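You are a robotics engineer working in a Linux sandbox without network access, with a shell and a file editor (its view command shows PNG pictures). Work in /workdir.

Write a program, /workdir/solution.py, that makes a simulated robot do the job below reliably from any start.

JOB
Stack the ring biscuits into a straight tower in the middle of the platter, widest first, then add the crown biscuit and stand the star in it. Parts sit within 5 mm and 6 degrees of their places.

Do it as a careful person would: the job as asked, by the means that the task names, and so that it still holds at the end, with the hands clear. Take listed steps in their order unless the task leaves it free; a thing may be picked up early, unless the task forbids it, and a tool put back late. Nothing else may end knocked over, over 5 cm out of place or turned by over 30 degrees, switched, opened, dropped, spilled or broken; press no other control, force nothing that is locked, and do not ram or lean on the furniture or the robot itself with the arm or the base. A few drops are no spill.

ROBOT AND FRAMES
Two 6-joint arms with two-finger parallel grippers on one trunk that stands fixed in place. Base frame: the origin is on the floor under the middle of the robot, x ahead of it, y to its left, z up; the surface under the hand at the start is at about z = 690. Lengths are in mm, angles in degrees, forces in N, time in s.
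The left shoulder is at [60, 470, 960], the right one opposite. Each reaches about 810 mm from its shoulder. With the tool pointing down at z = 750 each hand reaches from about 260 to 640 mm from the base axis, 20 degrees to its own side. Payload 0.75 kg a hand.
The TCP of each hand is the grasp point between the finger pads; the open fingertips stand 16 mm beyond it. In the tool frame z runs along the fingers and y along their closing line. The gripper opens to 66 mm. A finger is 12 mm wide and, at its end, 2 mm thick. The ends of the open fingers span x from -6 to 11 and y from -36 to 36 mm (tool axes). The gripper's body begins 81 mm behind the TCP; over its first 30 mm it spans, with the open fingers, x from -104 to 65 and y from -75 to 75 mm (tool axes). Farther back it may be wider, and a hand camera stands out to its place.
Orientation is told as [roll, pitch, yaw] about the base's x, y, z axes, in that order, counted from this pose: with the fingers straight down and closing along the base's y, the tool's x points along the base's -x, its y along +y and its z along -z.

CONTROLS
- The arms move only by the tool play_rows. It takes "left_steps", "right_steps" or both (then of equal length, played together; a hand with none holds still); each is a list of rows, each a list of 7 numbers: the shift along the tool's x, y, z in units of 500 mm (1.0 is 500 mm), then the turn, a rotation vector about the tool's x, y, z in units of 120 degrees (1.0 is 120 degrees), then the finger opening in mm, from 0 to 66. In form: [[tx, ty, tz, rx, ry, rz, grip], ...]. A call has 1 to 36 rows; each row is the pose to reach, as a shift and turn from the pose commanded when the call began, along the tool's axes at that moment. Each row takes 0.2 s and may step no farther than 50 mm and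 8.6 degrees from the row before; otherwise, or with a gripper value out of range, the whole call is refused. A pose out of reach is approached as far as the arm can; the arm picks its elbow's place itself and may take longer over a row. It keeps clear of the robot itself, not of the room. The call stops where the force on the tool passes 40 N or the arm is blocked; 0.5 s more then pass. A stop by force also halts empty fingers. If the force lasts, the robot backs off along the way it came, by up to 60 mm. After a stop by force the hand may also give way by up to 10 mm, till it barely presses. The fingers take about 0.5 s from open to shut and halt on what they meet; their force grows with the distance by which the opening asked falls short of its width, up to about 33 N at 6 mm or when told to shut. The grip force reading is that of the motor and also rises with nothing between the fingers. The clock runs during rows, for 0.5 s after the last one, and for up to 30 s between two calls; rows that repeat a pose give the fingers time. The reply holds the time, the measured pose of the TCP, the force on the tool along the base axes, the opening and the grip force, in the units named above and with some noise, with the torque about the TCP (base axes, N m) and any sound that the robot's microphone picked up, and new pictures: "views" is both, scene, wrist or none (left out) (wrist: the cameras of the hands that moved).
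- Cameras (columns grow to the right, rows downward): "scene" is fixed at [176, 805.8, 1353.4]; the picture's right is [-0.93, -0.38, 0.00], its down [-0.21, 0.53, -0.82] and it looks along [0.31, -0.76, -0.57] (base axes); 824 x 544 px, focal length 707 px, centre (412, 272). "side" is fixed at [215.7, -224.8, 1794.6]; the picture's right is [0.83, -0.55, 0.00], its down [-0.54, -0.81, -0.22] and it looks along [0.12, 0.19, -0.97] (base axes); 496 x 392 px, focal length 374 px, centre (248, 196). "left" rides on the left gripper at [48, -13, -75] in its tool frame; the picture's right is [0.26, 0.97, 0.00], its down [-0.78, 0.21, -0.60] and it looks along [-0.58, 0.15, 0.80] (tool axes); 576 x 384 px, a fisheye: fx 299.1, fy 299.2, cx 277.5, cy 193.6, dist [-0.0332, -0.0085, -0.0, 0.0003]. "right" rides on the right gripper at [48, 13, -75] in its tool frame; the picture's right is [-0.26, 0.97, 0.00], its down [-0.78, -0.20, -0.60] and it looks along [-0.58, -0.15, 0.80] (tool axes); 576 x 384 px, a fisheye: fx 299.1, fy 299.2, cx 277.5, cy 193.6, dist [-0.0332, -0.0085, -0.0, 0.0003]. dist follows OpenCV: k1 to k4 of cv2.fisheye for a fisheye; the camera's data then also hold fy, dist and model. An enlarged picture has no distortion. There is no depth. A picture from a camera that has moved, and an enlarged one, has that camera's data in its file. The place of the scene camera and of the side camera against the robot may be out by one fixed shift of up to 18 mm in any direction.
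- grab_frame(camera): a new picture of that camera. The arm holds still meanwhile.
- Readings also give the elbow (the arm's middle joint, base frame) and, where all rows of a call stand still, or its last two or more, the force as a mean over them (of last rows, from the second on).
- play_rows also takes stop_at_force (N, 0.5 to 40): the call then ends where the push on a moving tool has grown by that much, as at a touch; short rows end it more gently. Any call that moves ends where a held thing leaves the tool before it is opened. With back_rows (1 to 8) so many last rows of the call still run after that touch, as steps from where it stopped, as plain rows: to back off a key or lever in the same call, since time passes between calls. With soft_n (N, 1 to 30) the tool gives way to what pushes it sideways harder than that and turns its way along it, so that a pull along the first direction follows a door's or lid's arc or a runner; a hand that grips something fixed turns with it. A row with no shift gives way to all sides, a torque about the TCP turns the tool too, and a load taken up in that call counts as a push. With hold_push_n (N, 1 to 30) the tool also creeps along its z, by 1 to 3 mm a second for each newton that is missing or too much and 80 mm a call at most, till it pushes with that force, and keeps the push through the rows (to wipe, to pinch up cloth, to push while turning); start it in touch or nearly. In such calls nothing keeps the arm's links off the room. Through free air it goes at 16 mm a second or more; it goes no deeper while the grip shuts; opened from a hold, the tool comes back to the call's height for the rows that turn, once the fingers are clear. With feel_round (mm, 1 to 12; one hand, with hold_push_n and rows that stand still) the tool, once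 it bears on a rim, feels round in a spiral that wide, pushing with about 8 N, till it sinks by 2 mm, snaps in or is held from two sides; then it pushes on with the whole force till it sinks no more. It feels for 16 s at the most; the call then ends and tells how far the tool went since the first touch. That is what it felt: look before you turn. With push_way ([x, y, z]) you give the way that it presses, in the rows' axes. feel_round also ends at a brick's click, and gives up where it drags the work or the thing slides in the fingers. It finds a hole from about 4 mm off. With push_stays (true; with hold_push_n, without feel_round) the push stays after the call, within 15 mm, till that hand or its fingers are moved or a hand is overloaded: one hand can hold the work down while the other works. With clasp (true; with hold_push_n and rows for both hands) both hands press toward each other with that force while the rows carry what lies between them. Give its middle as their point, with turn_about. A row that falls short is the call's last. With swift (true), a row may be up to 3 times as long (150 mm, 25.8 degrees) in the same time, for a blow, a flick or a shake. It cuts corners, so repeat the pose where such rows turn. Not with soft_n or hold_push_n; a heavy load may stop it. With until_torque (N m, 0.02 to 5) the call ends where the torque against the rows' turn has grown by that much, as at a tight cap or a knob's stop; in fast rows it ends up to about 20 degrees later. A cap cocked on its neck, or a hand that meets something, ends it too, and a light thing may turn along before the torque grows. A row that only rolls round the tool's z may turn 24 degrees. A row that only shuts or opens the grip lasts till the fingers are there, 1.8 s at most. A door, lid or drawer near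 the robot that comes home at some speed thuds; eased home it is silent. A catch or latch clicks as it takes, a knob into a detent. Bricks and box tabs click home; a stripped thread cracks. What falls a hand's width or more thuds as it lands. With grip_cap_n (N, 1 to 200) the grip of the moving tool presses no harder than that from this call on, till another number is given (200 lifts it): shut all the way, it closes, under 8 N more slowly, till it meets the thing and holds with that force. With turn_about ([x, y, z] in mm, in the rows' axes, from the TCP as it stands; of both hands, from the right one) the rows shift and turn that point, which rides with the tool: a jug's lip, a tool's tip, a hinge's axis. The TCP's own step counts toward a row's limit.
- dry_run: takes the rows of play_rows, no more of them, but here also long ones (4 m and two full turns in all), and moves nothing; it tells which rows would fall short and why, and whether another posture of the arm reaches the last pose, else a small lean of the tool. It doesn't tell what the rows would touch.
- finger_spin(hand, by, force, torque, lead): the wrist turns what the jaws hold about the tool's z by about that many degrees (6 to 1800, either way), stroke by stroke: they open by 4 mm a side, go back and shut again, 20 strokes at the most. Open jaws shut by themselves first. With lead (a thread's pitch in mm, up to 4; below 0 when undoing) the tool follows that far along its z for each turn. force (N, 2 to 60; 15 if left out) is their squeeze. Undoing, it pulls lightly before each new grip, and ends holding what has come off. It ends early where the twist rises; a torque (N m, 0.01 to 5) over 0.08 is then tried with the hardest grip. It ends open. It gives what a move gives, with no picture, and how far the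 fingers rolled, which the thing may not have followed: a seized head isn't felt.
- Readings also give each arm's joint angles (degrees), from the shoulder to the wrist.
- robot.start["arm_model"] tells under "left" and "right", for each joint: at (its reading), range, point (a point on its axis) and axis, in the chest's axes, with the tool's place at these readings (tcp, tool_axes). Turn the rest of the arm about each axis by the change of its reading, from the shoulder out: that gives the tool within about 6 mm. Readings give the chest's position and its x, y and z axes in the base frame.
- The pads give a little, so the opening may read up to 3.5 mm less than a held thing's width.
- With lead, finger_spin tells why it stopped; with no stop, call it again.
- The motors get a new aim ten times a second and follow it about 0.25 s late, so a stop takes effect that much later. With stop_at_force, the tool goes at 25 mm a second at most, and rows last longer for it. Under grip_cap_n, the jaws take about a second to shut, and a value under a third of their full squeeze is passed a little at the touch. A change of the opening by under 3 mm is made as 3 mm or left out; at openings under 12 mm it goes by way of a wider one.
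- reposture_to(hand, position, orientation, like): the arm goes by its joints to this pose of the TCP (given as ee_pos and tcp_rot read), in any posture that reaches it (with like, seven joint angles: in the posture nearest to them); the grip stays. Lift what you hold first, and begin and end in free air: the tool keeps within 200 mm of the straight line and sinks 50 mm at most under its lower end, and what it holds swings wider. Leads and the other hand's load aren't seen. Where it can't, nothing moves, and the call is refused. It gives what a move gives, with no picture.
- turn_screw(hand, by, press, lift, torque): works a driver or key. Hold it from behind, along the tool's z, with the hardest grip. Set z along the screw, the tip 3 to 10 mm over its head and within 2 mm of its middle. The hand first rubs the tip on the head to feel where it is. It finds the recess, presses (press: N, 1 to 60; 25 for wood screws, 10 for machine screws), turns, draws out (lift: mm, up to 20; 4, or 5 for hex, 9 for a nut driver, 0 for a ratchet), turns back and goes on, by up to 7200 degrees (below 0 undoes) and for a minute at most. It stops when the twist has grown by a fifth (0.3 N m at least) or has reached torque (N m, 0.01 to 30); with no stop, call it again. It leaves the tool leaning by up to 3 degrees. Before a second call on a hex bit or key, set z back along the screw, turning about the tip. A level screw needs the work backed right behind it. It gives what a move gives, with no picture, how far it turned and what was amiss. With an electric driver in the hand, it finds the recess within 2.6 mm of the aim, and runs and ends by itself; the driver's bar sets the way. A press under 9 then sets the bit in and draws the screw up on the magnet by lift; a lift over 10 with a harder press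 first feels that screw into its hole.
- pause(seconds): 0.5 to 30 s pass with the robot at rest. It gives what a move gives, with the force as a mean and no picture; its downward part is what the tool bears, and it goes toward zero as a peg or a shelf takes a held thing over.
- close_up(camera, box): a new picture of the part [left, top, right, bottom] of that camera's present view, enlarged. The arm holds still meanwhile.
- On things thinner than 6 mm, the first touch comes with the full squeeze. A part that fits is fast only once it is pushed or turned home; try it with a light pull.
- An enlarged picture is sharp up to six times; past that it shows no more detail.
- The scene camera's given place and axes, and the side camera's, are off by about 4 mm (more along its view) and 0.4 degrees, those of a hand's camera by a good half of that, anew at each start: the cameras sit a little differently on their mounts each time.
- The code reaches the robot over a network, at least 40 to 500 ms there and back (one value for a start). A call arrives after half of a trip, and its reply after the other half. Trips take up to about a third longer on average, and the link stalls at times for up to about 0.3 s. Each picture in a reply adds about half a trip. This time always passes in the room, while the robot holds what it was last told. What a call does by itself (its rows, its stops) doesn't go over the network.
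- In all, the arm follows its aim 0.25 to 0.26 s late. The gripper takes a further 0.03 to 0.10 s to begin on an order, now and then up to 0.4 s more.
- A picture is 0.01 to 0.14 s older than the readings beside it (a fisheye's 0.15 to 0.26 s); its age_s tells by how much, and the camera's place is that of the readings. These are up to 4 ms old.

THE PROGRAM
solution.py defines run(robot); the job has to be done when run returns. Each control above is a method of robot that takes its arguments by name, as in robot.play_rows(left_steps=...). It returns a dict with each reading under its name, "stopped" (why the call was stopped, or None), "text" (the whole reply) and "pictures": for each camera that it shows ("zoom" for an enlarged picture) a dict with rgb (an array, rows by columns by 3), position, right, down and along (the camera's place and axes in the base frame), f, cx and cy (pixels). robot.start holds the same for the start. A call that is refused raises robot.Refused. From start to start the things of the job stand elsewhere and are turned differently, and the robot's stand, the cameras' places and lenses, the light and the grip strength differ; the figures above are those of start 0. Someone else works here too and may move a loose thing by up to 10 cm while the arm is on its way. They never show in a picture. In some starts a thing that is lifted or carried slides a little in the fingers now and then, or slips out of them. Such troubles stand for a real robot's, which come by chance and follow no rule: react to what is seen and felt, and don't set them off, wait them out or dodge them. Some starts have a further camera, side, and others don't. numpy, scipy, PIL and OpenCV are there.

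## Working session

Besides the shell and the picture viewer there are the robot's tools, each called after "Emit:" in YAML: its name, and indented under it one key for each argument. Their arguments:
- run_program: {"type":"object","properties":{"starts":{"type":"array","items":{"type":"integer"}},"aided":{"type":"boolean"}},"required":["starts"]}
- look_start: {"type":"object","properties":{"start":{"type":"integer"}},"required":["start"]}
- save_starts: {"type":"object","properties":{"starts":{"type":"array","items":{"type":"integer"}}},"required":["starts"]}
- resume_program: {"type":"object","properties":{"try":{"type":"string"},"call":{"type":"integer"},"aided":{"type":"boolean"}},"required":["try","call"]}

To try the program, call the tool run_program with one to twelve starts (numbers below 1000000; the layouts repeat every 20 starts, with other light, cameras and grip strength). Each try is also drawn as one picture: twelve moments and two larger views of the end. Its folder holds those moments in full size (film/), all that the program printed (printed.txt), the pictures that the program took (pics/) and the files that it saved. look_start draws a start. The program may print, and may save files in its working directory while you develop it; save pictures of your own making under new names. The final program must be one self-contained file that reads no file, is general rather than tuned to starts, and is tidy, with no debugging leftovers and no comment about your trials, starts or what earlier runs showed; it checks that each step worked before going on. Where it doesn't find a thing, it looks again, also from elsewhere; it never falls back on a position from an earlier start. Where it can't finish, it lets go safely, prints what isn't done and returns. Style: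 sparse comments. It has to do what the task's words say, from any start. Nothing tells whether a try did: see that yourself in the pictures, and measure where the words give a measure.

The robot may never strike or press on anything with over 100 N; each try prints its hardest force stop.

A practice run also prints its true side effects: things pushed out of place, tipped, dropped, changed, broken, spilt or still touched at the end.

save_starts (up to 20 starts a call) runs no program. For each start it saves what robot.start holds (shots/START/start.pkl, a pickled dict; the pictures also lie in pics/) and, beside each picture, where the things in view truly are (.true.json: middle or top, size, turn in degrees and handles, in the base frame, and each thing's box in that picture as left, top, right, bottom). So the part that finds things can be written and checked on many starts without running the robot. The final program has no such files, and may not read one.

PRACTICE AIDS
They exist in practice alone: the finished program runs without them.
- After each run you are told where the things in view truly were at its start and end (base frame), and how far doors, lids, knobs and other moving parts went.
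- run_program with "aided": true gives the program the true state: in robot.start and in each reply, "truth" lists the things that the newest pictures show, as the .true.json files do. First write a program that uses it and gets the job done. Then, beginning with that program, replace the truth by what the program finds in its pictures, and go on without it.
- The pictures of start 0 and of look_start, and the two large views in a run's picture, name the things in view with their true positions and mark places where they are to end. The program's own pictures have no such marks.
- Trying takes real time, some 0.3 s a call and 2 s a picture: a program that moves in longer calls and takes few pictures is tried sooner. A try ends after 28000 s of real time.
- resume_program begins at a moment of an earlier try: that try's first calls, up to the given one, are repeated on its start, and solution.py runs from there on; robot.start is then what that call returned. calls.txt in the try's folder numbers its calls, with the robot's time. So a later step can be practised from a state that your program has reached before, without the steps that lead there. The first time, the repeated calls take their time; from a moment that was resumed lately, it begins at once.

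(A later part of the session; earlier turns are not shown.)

```bash
cd /workdir; sed -n 420,900p dev/main.py
```

```text
        base = frame(place=self.shoulder) @ nudge(errors[..., self.BASE]) @ frame(place=-self.shoulder)
        return base, self.mount @ nudge(errors[..., self.MOUNT]) @ nudge(errors[..., self.JITTER])

    def camera(self, q=None, errors=None):
        q, errors = self.q if q is None else q, self.errors if errors is None else errors
        base, mount = self.ends(errors)
        return base @ self.forward(q + self.bias(q, errors)) @ mount

    def tool(self, q=None):
        """The true pose of the fingers."""
        return self.camera(q) @ inv(self.eye)

    def solve(self, pose):
        base, mount = self.ends(self.errors)
        q = self.backward(inv(base) @ pose @ self.eye @ inv(mount))
        return q - self.bias(q - self.errors[self.OFFSET], self.errors)

    def strain(self, q):
        """Cost of postures; infinite beyond reach and near the joints' limits."""
        span = np.maximum(*[norm(self.points(q + shift)[1] - self.shoulder, axis=-1)
                            for shift in (0, self.errors[self.OFFSET])])
        within = ((q > self.limits[0] + self.MARGIN) & (q < self.limits[1] - self.MARGIN)).all(-1)
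        cost = (np.maximum(span - 550, 0) / 30) ** 2 + (np.maximum(span - 588, 0) / 5) ** 2
        cost += (np.maximum(q[..., 1] / DEG - 62, 0) / 5) ** 2 + (np.maximum(30 - q[..., 4] / DEG, 0) / 15) ** 2
        cost += (q[..., 3] / 1.5) ** 2 + (q[..., 5] / 2) ** 2
        return np.where(within & (span < REACH) & (q[..., 4] > 15 * DEG), cost, np.inf)

    def anchor(self):
        """Give an absolute command, so that later relative rows start from a known pose."""
        pose = self.resting()
        angles = Rotation.from_matrix(pose[:3, :3] @ tool_axes(0, 0)).as_euler('xyz', degrees=True)
        with suppress(self.robot.Refused):
            reply = self.robot.reposture_to(hand=self.name, position=pose[:3, 3].tolist(), orientation=angles.tolist())
            self.read(reply)
            self.command = self.resting() if reply['stopped'] else pose

    def resting(self):
        """The command under which the arm would sag to where it is."""
        return self.forward(self.q - self.SAG * self.weight(self.q))

    def send(self, poses, **options):
        even, last = [], self.command
        for pose in poses:
            step = difference(last, pose)
            count = int(max(norm(step[:3]) / 48, norm(step[3:]) / (8.2 * DEG))) + 1
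            even += [frame(turn(step[3:] * s) @ last[:3, :3], last[:3, 3] + step[:3] * s)
                     for s in np.arange(1, count + 1) / count]
            last = pose
        for first in range(0, len(even), 36):
            batch = np.array(even[first:first + 36])
            steps = difference(np.eye(4), inv(self.command) @ batch) / np.repeat([500, 120 * DEG], 3)
            rows = np.c_[steps, np.full(len(steps), self.grip)].tolist()
            try:
                reply = self.robot.play_rows(**{self.name + '_steps': rows}, **options)
            except self.robot.Refused as refusal:
                raise Trouble(refusal) from refusal
            self.command = batch[-1]
            self.read(reply)
            if reply['stopped']:
                self.command = self.resting()
                raise Trouble(f"the {self.name} arm stopped: {reply['stopped']}")

    def follow(self, path):
        """Play joint angles, each led by the friction that it has to overcome."""
        weight = self.weight(path)
        band = (self.FRICTION[0] + self.FRICTION[1] * np.abs(weight)) * DEG
        last, way, aims = self.q, np.zeros(6), []
        for q, load, width in zip(path, weight, band):
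            moves = np.abs(q - last) > self.SLACK
            way, last = np.where(moves, np.sign(q - last), way), np.where(moves, q, last)
            aims.append(q - self.SAG * load + way * width)
        self.send(self.forward(np.array(aims + aims[-1:])))

    def glide(self, pose, pace=8.0):
        """A straight move of the true tool."""
        start = self.tool()
        step = difference(start, pose)
        count = int(1.3 * max(norm(step[:3]) / pace, norm(step[3:]) / (0.25 * pace * DEG))) + 2
        share = np.sin(np.arange(1, count + 1) / count * 1.2)[:, None] / np.sin(1.2)
        self.follow(self.solve(frame(turn(share * step[3:]) @ start[:3, :3], start[:3, 3] + share * step[:3])))

    def miss(self, pose):
        return norm((self.tool() - pose)[:3, 3])

    def settle(self, pose, within):
        """Small corrections scatter; so try a few and take the first good one."""
        for attempt in range(6):
            if self.miss(pose) < within + 0.2 * attempt:
                break
            self.follow(self.solve(frame(self.tool()[:3, :3], pose[:3, 3]))[None])
        return self.miss(pose)

        self.grip = opening
        self.send([self.command] * 3, grip_cap_n=SQUEEZE)


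class World:
    """Kalman filter over the errors of the arms and the poses of the parts."""

    def __init__(self, arms):
        self.arms = arms
        self.platter = Part('platter', (PALE,), 0, 84.7, 12, 2.5, 2.5)
        self.holder = Part('holder', (DOUGH,), 0, 16, 32)
        self.biscuits = [Part(f'ring {n + 1}', (DOUGH,), 52.05 - 4 * n, 66.95 - 4 * n, 13, 4.2, 4.2) for n in range(11)]
        self.biscuits.append(Part('crown', (DOUGH,), 0, 23.2, 18, 11.5, 4))
        self.star = Star()
        self.parts = parts = [self.platter, *self.biscuits, self.star, self.holder]
        size = len(Arm.SPREAD)
        self.x = np.zeros(size * len(arms) + 6 * len(parts))
        self.cover = np.diag(np.r_[np.tile(Arm.SPREAD, len(arms)), np.ones(6 * len(parts))] ** 2)
        for n, arm in enumerate(arms):
            arm.slot = np.arange(n * size, (n + 1) * size)
            arm.errors = self.x[n * size:(n + 1) * size]
        for n, part in enumerate(parts):
            part.slot, part.axes = size * len(arms) + 6 * n + np.arange(6), np.eye(3)
        self.blue, self.board = np.zeros(Plan.GRID.shape[:2], np.float32), Plan.GRID[[0, -1], [0, -1]]

    def known(self):
        return [part for part in self.parts if part.known]

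    def grip(self, part):
        """The filter's own pose of a part: in the tool's frame while it is held."""
        return nudge(self.x[part.slot]) @ frame(part.axes)

    def pose(self, part):
        return part.hand.tool() @ self.grip(part) if part.hand else self.grip(part)

    def chart(self, view, arm):
        """Note the extent of the board."""
        self.blue = np.maximum(self.blue, Plan(view, arm.camera(), BOARD).layer(view.board))
        solid = cv2.morphologyEx((self.blue > 0.5).astype(np.uint8), cv2.MORPH_OPEN, np.ones((7, 7)))
        count, labels = cv2.connectedComponents(cv2.dilate(solid, np.ones((15, 15))))
        if count > 1:
            cells = Plan.GRID[(labels == np.bincount(labels[solid > 0]).argmax()) & (solid > 0)]
            self.board = np.array([cells.min(0), cells.max(0)])

    def floor(self, points, margin):
        """Height of whatever stands under the points, or within a margin of them."""
        x, y = points[..., 0], points[..., 1]
        leaflet = np.clip(BOARD + 2 * (x + margin - self.board[1, 0] - 16), BOARD, 960)
        height = np.where(np.abs(y - self.board[:, 1].mean()) < 260 + margin, leaflet, BOARD)
        height = np.where(x < STAND_EDGE, STAND_TOP, height)
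        for part in self.known():
            if not part.hand:
                pose = self.pose(part)
                over = np.hypot(x - pose[0, 3], y - pose[1, 3]) < part.radius + margin
                height = np.where(over, np.maximum(height, apply(pose, part.hull)[:, 2].max()), height)
        return height

    def reset(self, slot, value, spread):
        self.x[slot] = value
        self.cover[slot] = self.cover[:, slot] = 0
        self.cover[slot, slot] = np.square(spread)

    def put(self, part, pose, across, height=0.2, tilt=0.3, yaw=0.3):
        part.axes, part.known = pose[:3, :3].copy(), True
        self.reset(part.slot, np.r_[pose[:3, 3], 0, 0, 0], [across, across, height, tilt * DEG, tilt * DEG, yaw * DEG])

    def loosen(self, part, across, height=0, tilt=0):
        """Allow that a part has shifted; a held one turns about the fingertips."""
        spread = np.diag([across, across, height] + [tilt * DEG] * 3)
        if part.hand:
            spread[:3, 3:] = np.cross(spread[3:, 3:], self.x[part.slot[:3]] - [0, 0, 12]).T
        self.cover[np.ix_(part.slot, part.slot)] += spread @ spread.T

    def age(self):
        """What the arm model leaves unexplained fades as an arm moves on."""
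        for arm in self.arms:
            slot = arm.slot[Arm.JITTER]
            kept = 0.97 * np.exp(-np.abs(arm.q - arm.seen_at).max() / (25 * DEG))
            self.x[slot] *= kept
            self.cover[slot] *= kept
            self.cover[:, slot] *= kept
            self.cover[slot, slot] += (1 - kept ** 2) * Arm.SPREAD[Arm.JITTER] ** 2
            self.cover[arm.slot[:6], arm.slot[:6]] += (1 - kept) * (0.01 * DEG) ** 2
            arm.seen_at = arm.q

    def pin(self, slot):
        """Take the present values as exact; this fixes the free origin of the frame."""
        gain = self.cover[:, slot] @ inv(self.cover[np.ix_(slot, slot)] * 1.0001)
        self.cover -= gain @ self.cover[slot]

    def match(self, view, camera, parts, usable, margin):
        """Give each outline point to the part whose surface its ray passes most closely."""
        rays = view.ray @ camera[:3, :3].T
        owner, gap = np.full(len(rays), -1), np.full(len(rays), 1e3)
        depth, normal = np.full(len(rays), 100.0), np.zeros_like(rays)
        for n, part in enumerate(parts):
            pose = self.pose(part)
            offset = pose[:3, 3] - camera[:3, 3]
            ahead = rays @ offset
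            near = np.flatnonzero(usable & np.isin(view.kind, part.kinds) & (ahead > -part.size)
                                  & (offset @ offset - ahead ** 2 < (part.size + margin) ** 2))
            if len(near):
                g, d, u = part.graze(-offset @ pose[:3, :3], rays[near] @ pose[:3, :3])
                better = (g < gap[near]) & (view.breadth[near] * d > 2.5)
                near = near[better]
                owner[near], gap[near], depth[near], normal[near] = n, g[better], d[better], u[better] @ pose[:3, :3].T
        agrees = (normal * (view.outward @ camera[:3, :3].T)).sum(1) > 0.4
        return owner, gap, depth, normal, agrees

    def motion(self, arm, offset=np.eye(4)):
        """How a frame that rides with an arm's camera moves with the filter's state."""
        slope = np.zeros((6, len(self.x)))
        shifted = arm.camera(errors=arm.errors + 1e-5 * np.eye(len(arm.errors)))
        slope[:, arm.slot] = difference(arm.camera() @ offset, shifted @ offset).T / 1e-5
        return slope

    def part_motion(self, part):
        arm = part.hand
        slope = self.motion(arm, inv(arm.eye) @ self.grip(part)) if arm else np.zeros((6, len(self.x)))
        slope[:, part.slot] = np.kron(np.eye(2), arm.tool()[:3, :3] if arm else np.eye(3))
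        return slope

    def fit(self, view, arm, parts, usable=True):
        """Iterated, robust filter update from one view."""
        prior, cover, size = self.x.copy(), self.cover, len(self.x)
        margin = 50.0
        for stage in range(14):
            camera = arm.camera()
            if stage % 4 == 0:
                own_motion = self.motion(arm)
                motions = [np.vstack([own_motion, -self.part_motion(part)]) for part in parts]
            owner, gap, depth, normal, agrees = self.match(view, camera, parts, usable, margin)
            lever = depth[:, None] * (view.ray @ camera[:3, :3].T)
            information, pull, widest = np.zeros((size, size)), np.zeros(size), 0
            for n, (part, motion) in enumerate(zip(parts, motions)):
                own = (owner == n) & agrees
                if not own.any():
                    continue
                u, reach = normal[own], lever[own] + camera[:3, 3] - self.pose(part)[:3, 3]
                slope = np.c_[u, np.cross(lever[own], u), u, np.cross(reach, u)]
                doubt = ((slope @ (motion @ cover @ motion.T)) * slope).sum(1)
                doubt = np.minimum(2 * doubt, 30 ** 2) * 0.45 ** stage
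                pixel = view.pixel[own] * depth[own]
                scale = 0.9 ** 2 + pixel ** 2 + doubt
                weight = np.minimum(pixel, 1) / 6 / (0.35 ** 2 + (0.5 * pixel) ** 2 + doubt / 20)
                weight /= (1 + gap[own] ** 2 / scale) ** 2
                information += motion.T @ (slope.T @ (slope * weight[:, None])) @ motion
                pull -= motion.T @ (slope.T @ (weight * gap[own]))
                widest = max(widest, scale.max())
            margin = 4 + 3 * np.sqrt(widest)
            after = np.linalg.solve(np.eye(size) + cover @ information, cover)
            step = prior + after @ (pull + information @ (self.x - prior)) - self.x
            self.x += step
            if widest < 9 and stage > 4 and np.abs(step).max() < 0.03:
                break
        self.cover = (after + after.T) / 2

    def supports(self, view, arm, parts, usable=True):
        """For each part: the outline length that agrees with it, its share of what lies near, how far round it goes."""
        camera, found = arm.camera(), {}
        owner, gap, depth, _, agrees = self.match(view, camera, parts, usable, 7)
        pixel = view.pixel * depth
        for n, part in enumerate(parts):
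            near = (owner == n) & (gap < 6)
            good = near & agrees & (np.abs(gap) < 1.0 + pixel)
            local = apply(inv(self.pose(part)) @ camera, view.ray[good] * depth[good, None])
            sectors = np.unique(np.floor(np.arctan2(local[:, 1], local[:, 0]) / (20 * DEG)))
            found[part] = 2 * pixel[good].sum(), (pixel[good].sum() + 1e-3) / (pixel[near].sum() + 1e-3), len(sectors) / 18
        return found

    def support(self, view, arm, part, usable=True):
        return self.supports(view, arm, [part] + [p for p in self.known() if p is not part], usable)[part]

    def denied(self, view, arm, part):
        """Whether the picture shows bare ground where the part is taken to be."""
        camera, pose = arm.camera(), self.pose(part)
        if part is self.holder or norm(pose[:3, 3] - camera[:3, 3]) > NEAR:
            return False
        probes = apply(pose, part.probes)
        hits = view.sample((view.dough, view.pale, view.red)[part.kinds[0]], camera, probes).sum()
        misses = view.sample(view.board if part is self.platter else view.bare, camera, probes).sum()
        return misses >= 6 and misses > 0.3 * hits

    def vanished(self, view, arm):
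        """The parts that are not where they were; of the tower only the top is in doubt."""
        gone = []
        buried = [part for part in self.parts if part.stacked][:-1]
        for part, (length, share, _) in self.supports(view, arm, self.known()).items():
            if part.hand or part in buried or share > 0.75 and length > 2 * part.radius:
                continue
            misfit = part.hole and not part.stacked and share < 0.6 and length > 4 * part.radius * share
            if misfit or self.denied(view, arm, part):
                gone.append(part)
        return gone

    def test(self, view, arm, part, guess, spread, usable):
        """Fit a guess without keeping it; gives the pose that it led to and its support."""
        saved = self.x.copy(), self.cover.copy(), part.axes, part.known
        self.put(part, guess, *spread)
        self.fit(view, arm, [part], usable)
        pose, support = self.pose(part), self.support(view, arm, part, usable)
        if self.denied(view, arm, part):
            support = 0, 0, 0
        self.x[:], self.cover, part.axes, part.known = saved
        return pose, *support

    def search_platter(self, view, arm):
        plan = Plan(view, arm.camera(), BOARD + 10)
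        for _, place in plan.peaks(plan.platter_score(view), 1, 0.15):
            pose, _, share, around = self.test(view, arm, self.platter, frame(place=[*place, BOARD + 6]), (6,), True)
            if share > 0.7 and around > 0.45:
                shift = np.r_[(pose - self.pose(self.platter))[:2, 3], 0]
                for part in [self.platter] + [p for p in self.parts if p.stacked]:
                    yield part, frame(place=shift) @ self.pose(part), (3, 0.2, 0.2)

    def unexplained(self, view, arm):
        return self.match(view, arm.camera(), self.known(), True, 4)[1] > 2.5

    def search_flat(self, view, arm, missing):
        """Look for biscuits that lie flat on the board."""
        camera, free = arm.camera(), self.unexplained(view, arm)
        plan = Plan(view, camera, BOARD + 7)
        dough, bare = plan.layer(view.dough), plan.layer(view.blue | view.pale)
        for part in self.biscuits:
            if part.known and not part.hand and not part.stacked:
                dough[part.distance(apply(inv(self.pose(part)), plan.points)).reshape(dough.shape) < 3] = 0
        guesses = []
        for part in missing:
            score = plan.band(dough - bare, part.hole + 1, part.radius - 1)
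            score += 0.5 * plan.band(bare - dough, part.radius + 3, part.radius + 9)
            score += 0.5 * (plan.band(bare - dough, part.hole - 9, part.hole - 3) if part.hole else score / 2)
            guesses += [(value, place, part) for value, place in plan.peaks(score, 2, 0.6)
                        if norm([*place, BOARD] - camera[:3, 3]) < NEAR
                        and (np.abs(np.clip(place, *self.board) - place) < 20).all()]
        for _, place, part in sorted(guesses, key=lambda guess: -guess[0]):
            if not part.known:
                guess, spread = frame(place=[*place, BOARD + part.half]), (4, 0.2, 0.3)
                pose, _, share, around = self.test(view, arm, part, guess, spread, free)
                if around > 0.6 and share > 0.75:
                    yield part, pose, spread
                    free &= self.unexplained(view, arm)

    def rests(self, part, pose):
        """Whether a part at this pose lies on the table, the board or another part."""
        hull = apply(pose, part.hull)
        gaps = [p.distance(apply(inv(self.pose(p)), hull)).min() for p in self.known() if not p.hand]
        return -8 < min(gaps, default=9) and -17 < min(gaps + [hull[:, 2].min() - BOARD]) < 6

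    def search_fallen(self, view, arm, part, spot):
        """Match a biscuit's outline against the many ways in which it could lie round a spot."""
        camera, free = arm.camera(), self.unexplained(view, arm)
        column, row = view.spot[free & (view.kind == DOUGH) & (view.breadth > 0.012)].astype(int).T
        apart = np.ones(view.dough.shape, np.uint8)
        apart[row, column] = 0
        apart = cv2.distanceTransform(apart, cv2.DIST_L2, 5) / view.focal[0]
        core = circle(part.radius - 7.3, 0, 24)

        def score(six, blur):
            line = apply(nudge(six), core)
            sight = line - camera[:3, 3]
            across = np.cross(sight, np.roll(line, 1, 1) - np.roll(line, -1, 1))
            across *= 7.3 / norm(across, axis=-1, keepdims=True)
            gaps = view.sample(apart, camera, np.array([line + across, line - across]), 1) * norm(sight, axis=-1)
            return np.exp(-(gaps / blur) ** 2).sum((0, 2)) - 2 * view.sample(view.bare, camera, line).sum(1)

        random = np.random.default_rng(0)
        six = random.normal(0, 1, (15000, 6)) * [60, 60, 0, 0.4, 0.4, 0] + [*spot, 0, 0, 0, 0]
        line = apply(nudge(six), core)
        six[:, 2] = (self.floor(line, -6) - line[..., 2]).max(1) + part.half
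        for blur in (6, 5, 4, 3, 2.5, 2):
            best = six[np.argsort(-score(six, blur))[:60]]
            six = np.repeat(best, 50, 0) + random.normal(0, 0.7 * blur, (3000, 6)) * [1, 1, 1, 0.025, 0.025, 0]
        for guess in nudge(best[::20]):
            pose, length, share, _ = self.test(view, arm, part, guess, (4, 5, 8), free)
            if share > 0.75 and length > 1.8 * part.radius and self.rests(part, pose):
                yield part, pose, (4, 5, 8)
                return

    def search_star(self, view, arm):
        """At first the star stands in its holder; later it may stand in the crown too, or lie anywhere."""
        camera, tests = arm.camera(), []
        ways = [(p, self.pose(p)[2, 3] + p.half + Star.SEAT, 0) for p in (self.holder, self.biscuits[-1])
                if p.known and (p.stacked or p is self.holder)]
        ways = ways + [(None, BOARD + 5, 90)] if self.holder.known else [(None, BOARD + 48, 0)]
        for base, height, tilt in ways:
            plan = Plan(view, camera, height)
            for _, place in plan.peaks(plan.band(plan.layer(view.red), 0, 14), 1, 0.2):
                near = norm(place - self.pose(base)[:2, 3]) < 20 if base else norm(place - camera[:2, 3]) < 220
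                spread = (6, 8, 15, 15) if tilt else (6, 0.3, 0.5, 25)
                for yaw in range(0, 360 if tilt else 180, 24 if tilt else 45) if near else ():
                    guess = frame(euler('ZX', yaw * DEG, tilt * DEG), [*place, height])
                    tests.append((*self.test(view, arm, self.star, guess, spread, True), spread))
        if tests:
            pose, length, share, _, spread = max(tests, key=lambda test: test[1])
            if length > 60 and share > 0.7:
                yield self.star, pose, spread
                if not self.holder.known:
                    yield self.holder, frame(place=[*pose[:2, 3], BOARD + 16]), (1,)

    def search(self, view, arm, sought):
        if not self.platter.known:
            yield from self.search_platter(view, arm)
        missing = [part for part in self.biscuits if not part.known]
        if missing:
            yield from self.search_flat(view, arm, missing)
        if sought and sought[0] in self.biscuits and not sought[0].known:
            yield from self.search_fallen(view, arm, *sought)
        if not self.star.known:
            yield from self.search_star(view, arm)

    def observe(self, view, arm, only=None, sought=None):
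        """Update from a hand camera's view; unless only some parts count, drop what has gone and look for it."""
        self.age()
        x, cover = self.x.copy(), self.cover.copy()
        self.fit(view, arm, [p for p in self.known() if only is None or p in only])
        if only:
            return
        gone, found = self.vanished(view, arm), []
        for part in gone:
            if self.platter.known or not part.stacked:
                part.known = part.stacked = False
        for part, pose, spread in self.search(view, arm, sought):
            self.put(part, pose, *spread)
            found.append((part, pose, spread))
        if gone or found:
            self.x[:], self.cover = x, cover
            for part, pose, spread in found:
                self.put(part, pose, *spread)
            self.fit(view, arm, self.known())


class Job:
    def __init__(self, robot):
        self.robot = robot
        self.arms = [Arm(robot, 'left'), Arm(robot, 'right')]
        self.world = World(self.arms)
        self.platter, self.star, self.holder = self.world.platter, self.world.star, self.world.holder
        self.crown = self.world.biscuits[-1]
        self.order = [*self.world.biscuits, self.star]
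        self.facing = None
        self.surveyed = self.shaken = False
        self.parked = set()

    # Keeping clear

    def cost(self, arm, poses, opening, part=None, play=1.2):
        """Cost of standing at these tool poses; infinite where the arm cannot or would touch something."""
        q = arm.solve(poses)
        cost = arm.strain(q)
        fine = np.isfinite(cost)
        if not fine.any():
            return cost
        poses, q = poses[fine], q[fine]
        body = apply(poses, BODY)
        room = (body[..., 2] - self.world.floor(body, 18)).min(-1)
        edge = np.minimum(body[..., 0], apply(arm.forward(q), BODY)[..., 0])
        edge = np.where(body[..., 2] < STAND_TOP + 70, edge, 1e3).min(-1) - STAND_EDGE
        tips = apply(poses, fingers(FINGER, opening))
        free = np.minimum(tips[..., 2] - BOARD + 2, tips[..., 0] - STAND_EDGE).min(-1)
        tips = np.concatenate([tips, tips + [0, 0, 12], tips + [0, 0, 30]], -2)
        for other in self.world.known():
            pose = self.world.pose(other)
            near = norm(poses[:, :3, 3] - pose[:3, 3], axis=1).min() < other.size + 90
            if near and other is not part and not other.hand:
                free = np.minimum(free, other.distance(apply(inv(pose), tips)).min(-1))
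        tight = np.maximum(1 - room / 35, 0) * 2 + np.maximum(1 - edge / 20, 0) * 2 + np.maximum(1 - free / 4, 0) * 3
        cost[fine] += np.where((room > 12) & (edge > 4) & (free > play), tight, np.inf)
        return cost

    def travel(self, arm, pose):
        """Move through the joints to a pose, rising wherever something is in the way."""
        self.parked.discard(arm)
        goal = arm.solve(pose)
        path = arm.tool(np.linspace(arm.q, goal, 50))
        shape = np.vstack([BODY, fingers(FINGER, max(arm.grip, arm.opening))])
        if arm.load:
            shape = np.vstack([shape, apply(self.world.grip(arm.load), arm.load.hull)])
        points = apply(path, shape)
        lift = np.maximum(self.world.floor(points, 16) + 18 - points[..., 2], 0).max(1)
        run = np.r_[0, np.cumsum(norm(np.diff(points[..., :2], axis=0), axis=-1).max(1))]
        lift = (lift - 1.5 * np.maximum(np.abs(run[:, None] - run) - 8, 0)).max(1)
        route = np.vstack([arm.q, arm.solve(raised(path, lift)), goal])
        steps = difference(arm.tool(route[:-1]), arm.tool(route[1:]))
        pace = 20 if arm.load else 30
        rows = np.maximum(norm(steps[:, :3], axis=1) / pace, norm(steps[:, 3:], axis=1) / (0.2 * pace * DEG))
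        rows = np.r_[0, np.cumsum(rows + 1e-6)]
        count = int(rows[-1]) + 4
        speed = np.minimum(np.minimum(np.arange(1, count + 1), np.arange(count, 0, -1) * 0.6) / 2, 1)
```

```bash
cd /workdir; sed -n 900,1420p dev/main.py
```

```text
        speed = np.minimum(np.minimum(np.arange(1, count + 1), np.arange(count, 0, -1) * 0.6) / 2, 1)
        at = np.cumsum(speed) / speed.sum() * rows[-1]
        arm.follow(np.stack([np.interp(at, rows, joint) for joint in route.T], -1))
        if arm.miss(pose) > 15:
            raise Trouble(f'the {arm.name} arm fell short')

    def park(self, arm):
        if arm not in self.parked:
            self.travel(arm, frame(tool_axes(0, 0), [350, arm.side * 450, 980]))
            self.parked.add(arm)

    def use(self, arm):
        self.park(self.arms[arm is self.arms[0]])

    # Looking

    def grab(self, arm):
        arm.lens = View(self.robot.grab_frame(camera=arm.name)['pictures'][arm.name], arm.lens.tint)
        return arm.lens

    def zoom(self, arm, box):
        return View(self.robot.close_up(camera=arm.name, box=box)['pictures']['zoom'], arm.lens.tint)

    def look(self, arm, only=None, sought=None):
        view = self.grab(arm)
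        self.world.observe(view, arm, only, sought)
        return view

    def peer(self, arm, parts):
        """Look at an enlarged picture of the star and of what lies under it."""
        camera, point = arm.camera(), self.world.pose(self.star)[:3] @ [0, 0, -22, 1]
        size = np.array(arm.lens.image.shape[1::-1])
        half = np.clip(50 * arm.lens.focal[0] / norm(point - camera[:3, 3]), 48, size.min() / 2)
        spot = np.clip(arm.lens.project(camera, point[None])[0], half, size - half)
        view = self.zoom(arm, np.r_[spot - half, spot + half].astype(int).tolist())
        self.world.observe(view, arm, parts)
        return view

    def aim(self, arm, point, distance, lean=0, aside=0, beside=None):
        """Bring the hand camera to look at a point, from about the wished distance and direction."""
        bearing = np.arctan2(*(point - arm.shoulder)[1::-1])
        yaws, leans, spans = np.meshgrid(np.arange(-90, 91, 15), np.arange(-20, 41, 10), [1, 1.25, 1.6])
        yaws, leans, spans = yaws.ravel(), leans.ravel(), spans.ravel()
        sight = arm.eye[:3, 3] + distance * spans[:, None] * np.array([-0.36, 0.13 * arm.side, 0.92])
        poses = frame(tool_axes(bearing + yaws * DEG, leans * DEG), point) @ frame(place=-sight)
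        cost = self.cost(arm, raised(poses, -15), OPEN) + arm.strain(arm.solve(poses))
        cost += ((yaws - aside) / 25) ** 2 + ((leans - lean) / 12) ** 2 + 6 * (spans - 1)
        if beside:
            shape = np.vstack([BODY, fingers(FINGER, OPEN)])
            apart = cKDTree(apply(beside.tool(), shape)).query(apply(poses, shape))[0].min(1)
            cost[apart < 85] = np.inf
        if not np.isfinite(cost.min()):
            return False
        if not beside:
            self.use(arm)
        arm.grip = OPEN
        self.travel(arm, poses[cost.argmin()])
        return True

    def calibrate_fingers(self, arm):
        """Find where the hand camera sits against the fingertips that it sees."""
        shots = []
        for opening in (OPEN, 30):
            arm.set_grip(opening)
            view = self.zoom(arm, [160, 60, 400, 280])
            mask = cv2.morphologyEx(view.dark.astype(np.uint8), cv2.MORPH_OPEN, np.ones((5, 5)))
            edge = cv2.distanceTransform(1 - mask, cv2.DIST_L2, 5) - cv2.distanceTransform(mask, cv2.DIST_L2, 5)
            line = np.vstack([np.linspace(a, b, 10) for a, b in zip(FINGER_OUTLINE, FINGER_OUTLINE[1:])])
            shots.append((view, cv2.GaussianBlur(edge, (0, 0), 1), fingers(line, arm.opening)))
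        arm.grip = OPEN

        def misfit(shift):
            gaps = []
            for view, edge, line in shots:
                spots = view.project(frame(place=shift) @ arm.mount, line)
                gaps.append(map_coordinates(edge, spots.T[::-1], order=1, mode='nearest'))
            return np.concatenate(gaps)

        best = min((least_squares(misfit, [x, 0, 0], loss='soft_l1') for x in (-3, 4, -10)), key=lambda fit: fit.cost)
        if np.median(np.abs(best.fun)) > 1.5:
            return False
        arm.eye = frame(place=best.x) @ arm.mount
        return True

    def survey(self):
        def sightings(view, camera, least):
            plan = Plan(view, camera, BOARD + 10)
            return plan.peaks(plan.platter_score(view), 1, least)

        seen = [s for p in self.robot.start['pictures'].values() for s in sightings(View(p), camera_pose(p), 0.1)]
        point = np.r_[max(seen, key=lambda s: s[0])[1] if seen else (480, 0), BOARD]
        for arm in self.arms:
            arm.anchor()
        for arm in self.arms:
            for distance, lean, aside in ((330, 0, 0), (270, 20, 40), (250, 10, -40)):
                if not self.aim(arm, point, distance, lean, aside):
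                    continue
                if not self.platter.known:
                    for _, place in sightings(self.grab(arm), arm.camera(), 0.25):
                        self.world.put(self.platter, frame(place=[*place, BOARD + 6]), 30, 0.05, 0.05)
                self.look(arm, [self.platter])
                if self.platter.known:
                    point = self.world.pose(self.platter)[:3, 3]
            self.world.chart(arm.lens, arm)
            self.world.observe(arm.lens, arm)
            calibrated = False
            for ahead, aside in ((-130, 150), (-60, 330), (70, 330)):
                if self.aim(arm, point + [ahead, aside * arm.side, 0], 300):
                    self.world.chart(self.grab(arm), arm)
                    self.world.observe(arm.lens, arm)
                    calibrated = calibrated or self.calibrate_fingers(arm)
        self.world.pin(np.r_[self.platter.slot[:2], self.arms[0].slot[0]])
        self.surveyed = True

    def nearest_arm(self, point):
        return min(self.arms, key=lambda arm: norm(point - arm.shoulder) + 40 * (arm in self.parked))

    def locate(self, part):
        """Look for a part round its last known place, then all over the board."""
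        last = self.world.pose(part)[:2, 3]
        spots = [np.array([x, y]) for x in np.linspace(*self.world.board[:, 0], 5)[1::2]
                 for y in np.linspace(*self.world.board[:, 1], 7)]
        spots.sort(key=lambda spot: norm(spot - last))
        views = [(last, 0, 0), (last, -10, 50), (last, 20, -50)] if last.any() else []
        views += [(spot, lean, aside) for lean, aside in ((0, 0), (-10, 50)) for spot in spots]
        for spot, lean, aside in views:
            point = np.r_[spot, BOARD]
            arm = self.nearest_arm(point)
            if not part.known and self.aim(arm, point, 260, lean, aside):
                self.look(arm, sought=(part, spot))
        if not part.known:
            raise Stuck(f'{part.name} is nowhere to be seen')

    # Planning

    def stands(self, arm, part, pose, grasps, spins):
        """For each grasp of a part at a pose: the least cost and the spin that gives it."""
        tools = pose @ spin(spins) @ np.array([tool for tool, _, _ in grasps])[:, None]
        cost = np.array([self.cost(arm, row, opening, part) + 0.3 * arm.strain(arm.solve(raised(row, 40))) + extra / 2
                         for row, (_, opening, extra) in zip(tools, grasps)])
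        return cost.min(1), spins[cost.argmin(1)]

    def plan(self, part, start, goal, spins):
        """The cheapest way to take a part from one pose to another with one grasp."""
        best, grasps = (np.inf,), part.grasps()
        for arm in self.arms:
            if max(norm(p[:2, 3] - arm.shoulder[:2]) for p in (start, goal)) > REACH + 190:
                continue
            take, angles = self.stands(arm, part, start, grasps, part.SPINS)
            cost = take + self.stands(arm, part, goal, grasps, spins)[0]
            n = cost.argmin()
            if cost[n] < best[0]:
                best = cost[n], arm, *grasps[n][:2], angles[n], goal
        return best

    def landing(self, arm, part, goals, spins):
        """The pose at which the part, as it is now held, is best let go; None if there is none."""
        poses = np.concatenate([goal @ spin(spins) for goal in goals])
        tools = poses @ inv(self.world.grip(part))
        cost = self.cost(arm, tools, min(OPEN, arm.opening + 11), part, -0.5)
        cost += 0.3 * arm.strain(arm.solve(raised(tools, 40)))
        return poses[cost.argmin()] if np.isfinite(cost.min()) else None

    def free_spots(self, part):
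        """Places on the board with room for a part, those that suit both arms first."""
        if part is self.star:
            return [self.socket(self.holder)]
        low, high = self.world.board + np.array([[1], [-1]]) * (part.radius + 10)
        spots = np.stack(np.meshgrid(*[np.arange(a, b, 10) for a, b in zip(low, high)]), -1).reshape(-1, 2)
        room = np.min([norm(spots - self.world.pose(p)[:2, 3], axis=1) - p.radius - part.radius
                       for p in self.world.known() if p is not part and not p.hand], 0)
        far = np.max([norm(spots - arm.shoulder[:2], axis=1) for arm in self.arms], 0)
        chosen = []
        for n in np.argsort(np.maximum(far, 600) - 3 * np.minimum(room, 30)):
            if room[n] > 10 and len(chosen) < 6 and all(norm(spots[n] - spot) > 45 for spot in chosen):
                chosen.append(spots[n])
        return [frame(place=[*spot, BOARD + part.half]) for spot in chosen]

    def socket(self, base):
        """The pose of the star when it stands in the crown or in its holder."""
        return frame(self.facing, self.world.pose(base)[:3] @ [0, 0, base.half + Star.SEAT, 1])

    def seat(self, part):
        if part is self.star:
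            return self.socket(self.crown)
        below = sum(2 * p.half for p in self.order[:self.order.index(part)])
        return frame(place=[*self.world.pose(self.platter)[:2, 3], BOARD + 12 + below + part.half])

    def seated(self, part, within):
        if not part.known or part.hand or part is self.star and self.facing is None:
            return False
        pose = self.world.pose(part)
        shift = (pose - self.seat(part))[:3, 3]
        return max(norm(shift[:2]), abs(shift[2]), 50 * norm(pose[:2, 2])) < within

    # Handling

    def watch(self, arm, part, *doubt):
        """Look at a biscuit anew, allowing for a small shift or, if that does not explain the view, a large one."""
        self.world.loosen(part, *doubt)
        view = self.look(arm)
        length, share, _ = self.world.support(view, arm, part)
        if part.known and share < 0.6 and length > 0:
            self.world.loosen(part, 6, 4, 12)
            self.world.observe(view, arm)
        return self.world.support(view, arm, part)

    def study_star(self, arm, *doubt):
        """Measure the standing star from two sides."""
        self.world.loosen(self.star, *doubt)
        for lean, aside in ((20, 25 * arm.side), (10, -35 * arm.side)):
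            if self.star.known and self.aim(arm, self.world.pose(self.star)[:3, 3], 170, lean, aside):
                self.look(arm)
                support = self.world.support(self.peer(arm, [self.star, self.crown, self.holder]), arm, self.star)
                self.star.known &= support[0] > 30 and support[1] > 0.6

    def close_on(self, arm, part, grasp, opening):
        """Come down on a part and shut the fingers; grasp() gives the tool's pose as it is best known."""
        def check():
            if part is self.star:
                self.look(arm)
            else:
                self.watch(arm, part, 2)
            if not part.known or norm(grasp()[:3, 3] - planned[:3, 3]) > 12:
                raise Trouble(f'{part.name} has moved')

        planned = grasp()
        self.use(arm)
        arm.grip = OPEN
        self.travel(arm, raised(planned, 60))
        check()
        arm.grip = opening
        arm.glide(raised(grasp(), 2 * part.half + 1), 12)
        check()
        arm.settle(raised(grasp(), 2 * part.half + 1), 2.5)
        arm.glide(grasp(), 4)
        if arm.miss(grasp()) > 4.5 or arm.settle(grasp(), 0.8 if part is self.star else 1.5) > 2.5:
            raise Trouble(f'the fingers did not get round {part.name}')
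        arm.set_grip(0)
        if arm.opening < 2.5:
            raise Trouble(f'missed {part.name}')

    def pick(self, arm, part, tool, opening, angle):
        self.close_on(arm, part, lambda: self.world.pose(part) @ spin(angle) @ tool, opening)
        grip = inv(arm.tool()) @ self.world.pose(part) @ spin(angle)
        arm.load, arm.taken, part.hand, part.stacked = part, arm.tool(), arm, False
        self.world.put(part, grip, 0.5, 0.5, 0.5, 0.5)

    def square(self):
        """Turn the standing star to face the way it did, by shutting the fingers on its faces."""
        def wanted():
            return frame(self.facing, self.world.pose(self.star)[:3, 3])

        turned = np.arcsin(min(1, abs(self.world.pose(self.star)[:3, 0] @ self.facing[:, 1])))
        if not 4.5 * DEG < turned < 60 * DEG or self.star.tries > 3:
            return False
        cost, *way = self.plan(self.star, wanted(), wanted(), Star.SPINS)
        if cost > 20:
            return False
        arm, tool, opening, angle, _ = way
        self.star.tries += 1
        self.close_on(arm, self.star, lambda: wanted() @ spin(angle) @ tool, opening + 20)
        self.release(arm, self.star, wanted())
        self.study_star(arm, 1, 1, 5)
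        return True

    def confirm(self, arm, part, *doubt):
        length, share, _ = self.watch(arm, part, *doubt)
        if share < 0.55 or length < part.radius:
            self.put_back(arm, part)
            raise Trouble(f'{part.name} was not held as planned')

    def lift(self, arm, part):
        if part is self.star:
            arm.glide(raised(arm.tool(), 50), 4)
        else:
            arm.glide(raised(arm.tool(), 35), 5)
            self.confirm(arm, part, 0.7, 0.3, 4)

    def release(self, arm, part, rest):
        arm.set_grip(min(OPEN, arm.opening + 11))
        arm.load = part.hand = None
        self.world.put(part, rest, 1.5, 0.3, 0.4)
        arm.glide(raised(arm.tool(), 2 * part.half + 20), 6)

    def put_back(self, arm, part):
        """Let go of a part where it was taken."""
        self.travel(arm, raised(arm.taken, 35))
        arm.glide(raised(arm.taken, 2), 4)
        self.release(arm, part, self.world.pose(part))
        part.known = False

    def place(self, arm, part, goal):
        on_tower = norm((goal - self.seat(part))[:2, 3]) < 1

        def over(height):
            aim = frame(goal[:3, :3], self.seat(part)[:3, 3]) if on_tower else goal
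            if norm((aim - goal)[:3, 3]) > 10 or on_tower and self.unfinished()[0] is not part:
                raise Trouble('the platter or the tower has moved')
            tool = aim @ inv(self.world.grip(part))
            if not np.isfinite(self.cost(arm, tool[None], min(OPEN, arm.opening + 11), part, -1.5)[0]):
                raise Trouble(f'{part.name} has slid in the fingers')
            return raised(tool, height)

        self.travel(arm, over(32))
        self.confirm(arm, part, 0.5, 0.5, 1.5)
        for _ in range(3):
            arm.glide(over(11))
            self.watch(arm, part, 0.3, 0.3, 1)
            arm.glide(over(1.3), 4)
            if arm.settle(over(1.3), 1.4) < 1.8:
                break
        self.release(arm, part, frame(goal[:3, :3], [*self.world.pose(part)[:2, 3], goal[2, 3]]))
        part.stacked = on_tower
        for lean, aside in ((10, 0), (20, 60), (0, -60)):
            if part.known and self.aim(arm, self.world.pose(part)[:3, 3] - [0, 0, 25], 200, lean, aside):
                length, share, _ = self.watch(arm, part, 2, 0.2, 0.5)
                if length > 30 and share > 0.7:
                    part.stacked = False
                    return
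        part.known = part.stacked = False

    def insert(self, arm, star, goal):
        """Lower the stem into its hole while both hand cameras watch; once in, it draws the crown to the middle."""
        base = min((self.crown, self.holder), key=lambda part: norm((self.world.pose(part) - goal)[:2, 3]))
        other = self.arms[arm is self.arms[0]]

        def over(height):
            place = self.socket(base)[:3, 3]
            if base is self.crown and height < star.STEM - 10:
                place[:2] += np.clip(self.seat(base)[:2, 3] - place[:2], -2.5, 2.5)
            return raised(frame(goal[:3, :3], place), height) @ inv(self.world.grip(star))

        def measure(*doubt):
            self.world.loosen(star, *doubt)
            self.world.loosen(base, 0.5)
            for eye in eyes:
                self.peer(eye, [star, base])

        self.travel(arm, over(star.STEM + 20))
        watched = self.aim(other, goal[:3, 3], 260, 15, 30 * other.side, beside=arm)
        eyes = [other, arm] if watched else [arm]
        for eye in eyes:
            self.look(eye, [self.platter, *self.world.biscuits])
        measure(1.5, 1.5, 4)
        arm.glide(over(star.STEM + 4), 4)
        measure(0.4, 0.4, 1)
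        arm.settle(over(star.STEM + 4), 1.0)
        for height in (star.STEM - 6, star.STEM - 16, 0.8):
            arm.glide(over(height), 3)
            measure(0.3, 0.3, 1)
            if (self.world.pose(star) - self.socket(base))[2, 3] > height + 4:
                raise Trouble('the stem did not go in')
        arm.settle(over(0.8), 1.5)
        self.park(other)
        self.release(arm, star, frame(goal[:3, :3], self.socket(base)[:3, 3]))
        self.world.loosen(base, 1.5)
        self.study_star(arm, 1, 1, 3)

    def deliver(self, arm, part, goal):
        """Take the held part to its goal or, if it is held too badly for that, out of the hand."""
        choices = [([goal], part.SPINS), ([goal], Part.SPINS), (self.free_spots(part), Part.SPINS)]
        for goals, spins in choices:
            pose = self.landing(arm, part, goals, spins)
            if pose is not None:
                return (self.insert if part is self.star else self.place)(arm, part, pose)
        self.put_back(arm, part)
        raise Trouble(f'{part.name} cannot be set down as it is held')

    def route(self, part, goals):
        """How to take a part to the goal that suits best, or to where another grasp gets it there."""
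        start = self.world.pose(part)
        way = min((self.plan(part, start, goal, part.SPINS) for goal in goals), key=lambda way: way[0])
        if way[0] > 14 and part is self.star:
            way = min(way, self.plan(part, start, goals[0], Part.SPINS), key=lambda way: way[0])
        if way[0] > (30 if part is self.star else 9):
            least = way[0] - 4
            for spot in self.free_spots(part):
                first = self.plan(part, start, spot, Part.SPINS)
                total = first[0] + (self.plan(part, spot, goals[0], Part.SPINS)[0] if first[0] < least else 0)
                if total < least:
                    least, way = total, first
        return way

    def carry(self, part, goals):
        cost, *way = self.route(part, goals)
        if not np.isfinite(cost):
            part.known = False
            raise Trouble(f'{part.name} is out of reach')
        arm, tool, opening, angle, goal = way
        self.pick(arm, part, tool, opening, angle)
        self.lift(arm, part)
        self.deliver(arm, part, goal)

    # The job

    def recover(self):
        for arm in self.arms:
            if arm in self.parked:
                continue
            if arm.load and arm.opening < 2.5:
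                part, pose = arm.load, self.world.pose(arm.load)
                arm.load = part.hand = None
                self.world.put(part, pose, 1)
                part.known, self.shaken = False, True
            with suppress(Trouble):
                if not arm.load and arm.grip == 0:
                    arm.set_grip(min(OPEN, arm.opening + 11))
                arm.glide(raised(arm.tool(), 40))
            arm.anchor()

    def inspect(self):
        """Measure all that is stacked afresh, from several sides."""
        tower = [part for part in self.order if part.stacked]
        for part in [self.platter, *tower]:
            self.world.loosen(part, 1.5, 0.2, 0.3)
        point = self.world.pose(self.platter)[:3, 3] + [0, 0, 5 * len(tower)]
        for arm in sorted(self.arms, key=lambda arm: arm in self.parked):
            for aside in (-30, 30):
                if self.aim(arm, point, 280, 20, aside):
                    self.look(arm)
        self.shaken = False

    def unfinished(self):
        """The parts that are not yet in their places, in their order."""
        sound = self.platter.known
        for part in self.order:
            sound = part.stacked = sound and self.seated(part, 4.2 if part.stacked or part.tries > 2 else 2.6)
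        return [part for part in self.order if not part.stacked]

    def step(self):
        """Do what comes next; tells whether all is done."""
        if not self.surveyed:
            self.survey()
        if not self.platter.known:
            self.locate(self.platter)
        left = self.unfinished()
        if not left:
            if self.square():
                return False
            self.inspect()
            return not self.unfinished()
        part, middle = left[0], self.world.pose(self.platter)[:2, 3]
        held = [p for p in left if p.hand]
        strays = [p for p in left if p.known and norm(self.world.pose(p)[:2, 3] - middle) < 80 + p.radius]
        if held:
            self.deliver(held[0].hand, held[0], self.seat(part) if part.hand else self.free_spots(held[0])[0])
        elif not part.known:
            self.locate(part)
        elif strays and strays != [part]:
            top = max(strays, key=lambda p: self.world.pose(p)[2, 3])
            self.carry(top, self.free_spots(top))
        elif self.shaken and not strays:
            self.inspect()
        elif part is self.star and self.facing is None:
            self.study_star(self.nearest_arm(self.world.pose(part)[:3, 3]), 1, 0.2, 0.5)
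            if part.known:
                self.facing = euler('Z', np.arctan2(*self.world.pose(part)[1::-1, 0]))
        else:
            part.tries += 1
            self.carry(part, [self.seat(part)])
        return False

    def build(self):
        troubles = 0
        for _ in range(80):
            try:
                if self.step():
                    return
            except Trouble as trouble:
                troubles += 1
                self.recover()
                if troubles > 15:
                    raise Stuck(trouble) from trouble
        raise Stuck('too many tries')

    def run(self):
        try:
            self.build()
        except Stuck as reason:
            print(f'Stopped: {reason}. Not in place:', ', '.join(part.name for part in self.unfinished()))
        for arm in self.arms * 2:
            try:
                if arm.load:
                    self.put_back(arm, arm.load)
                self.park(arm)
            except Trouble:
                self.recover()


def run(robot):
    Job(robot).run()
```

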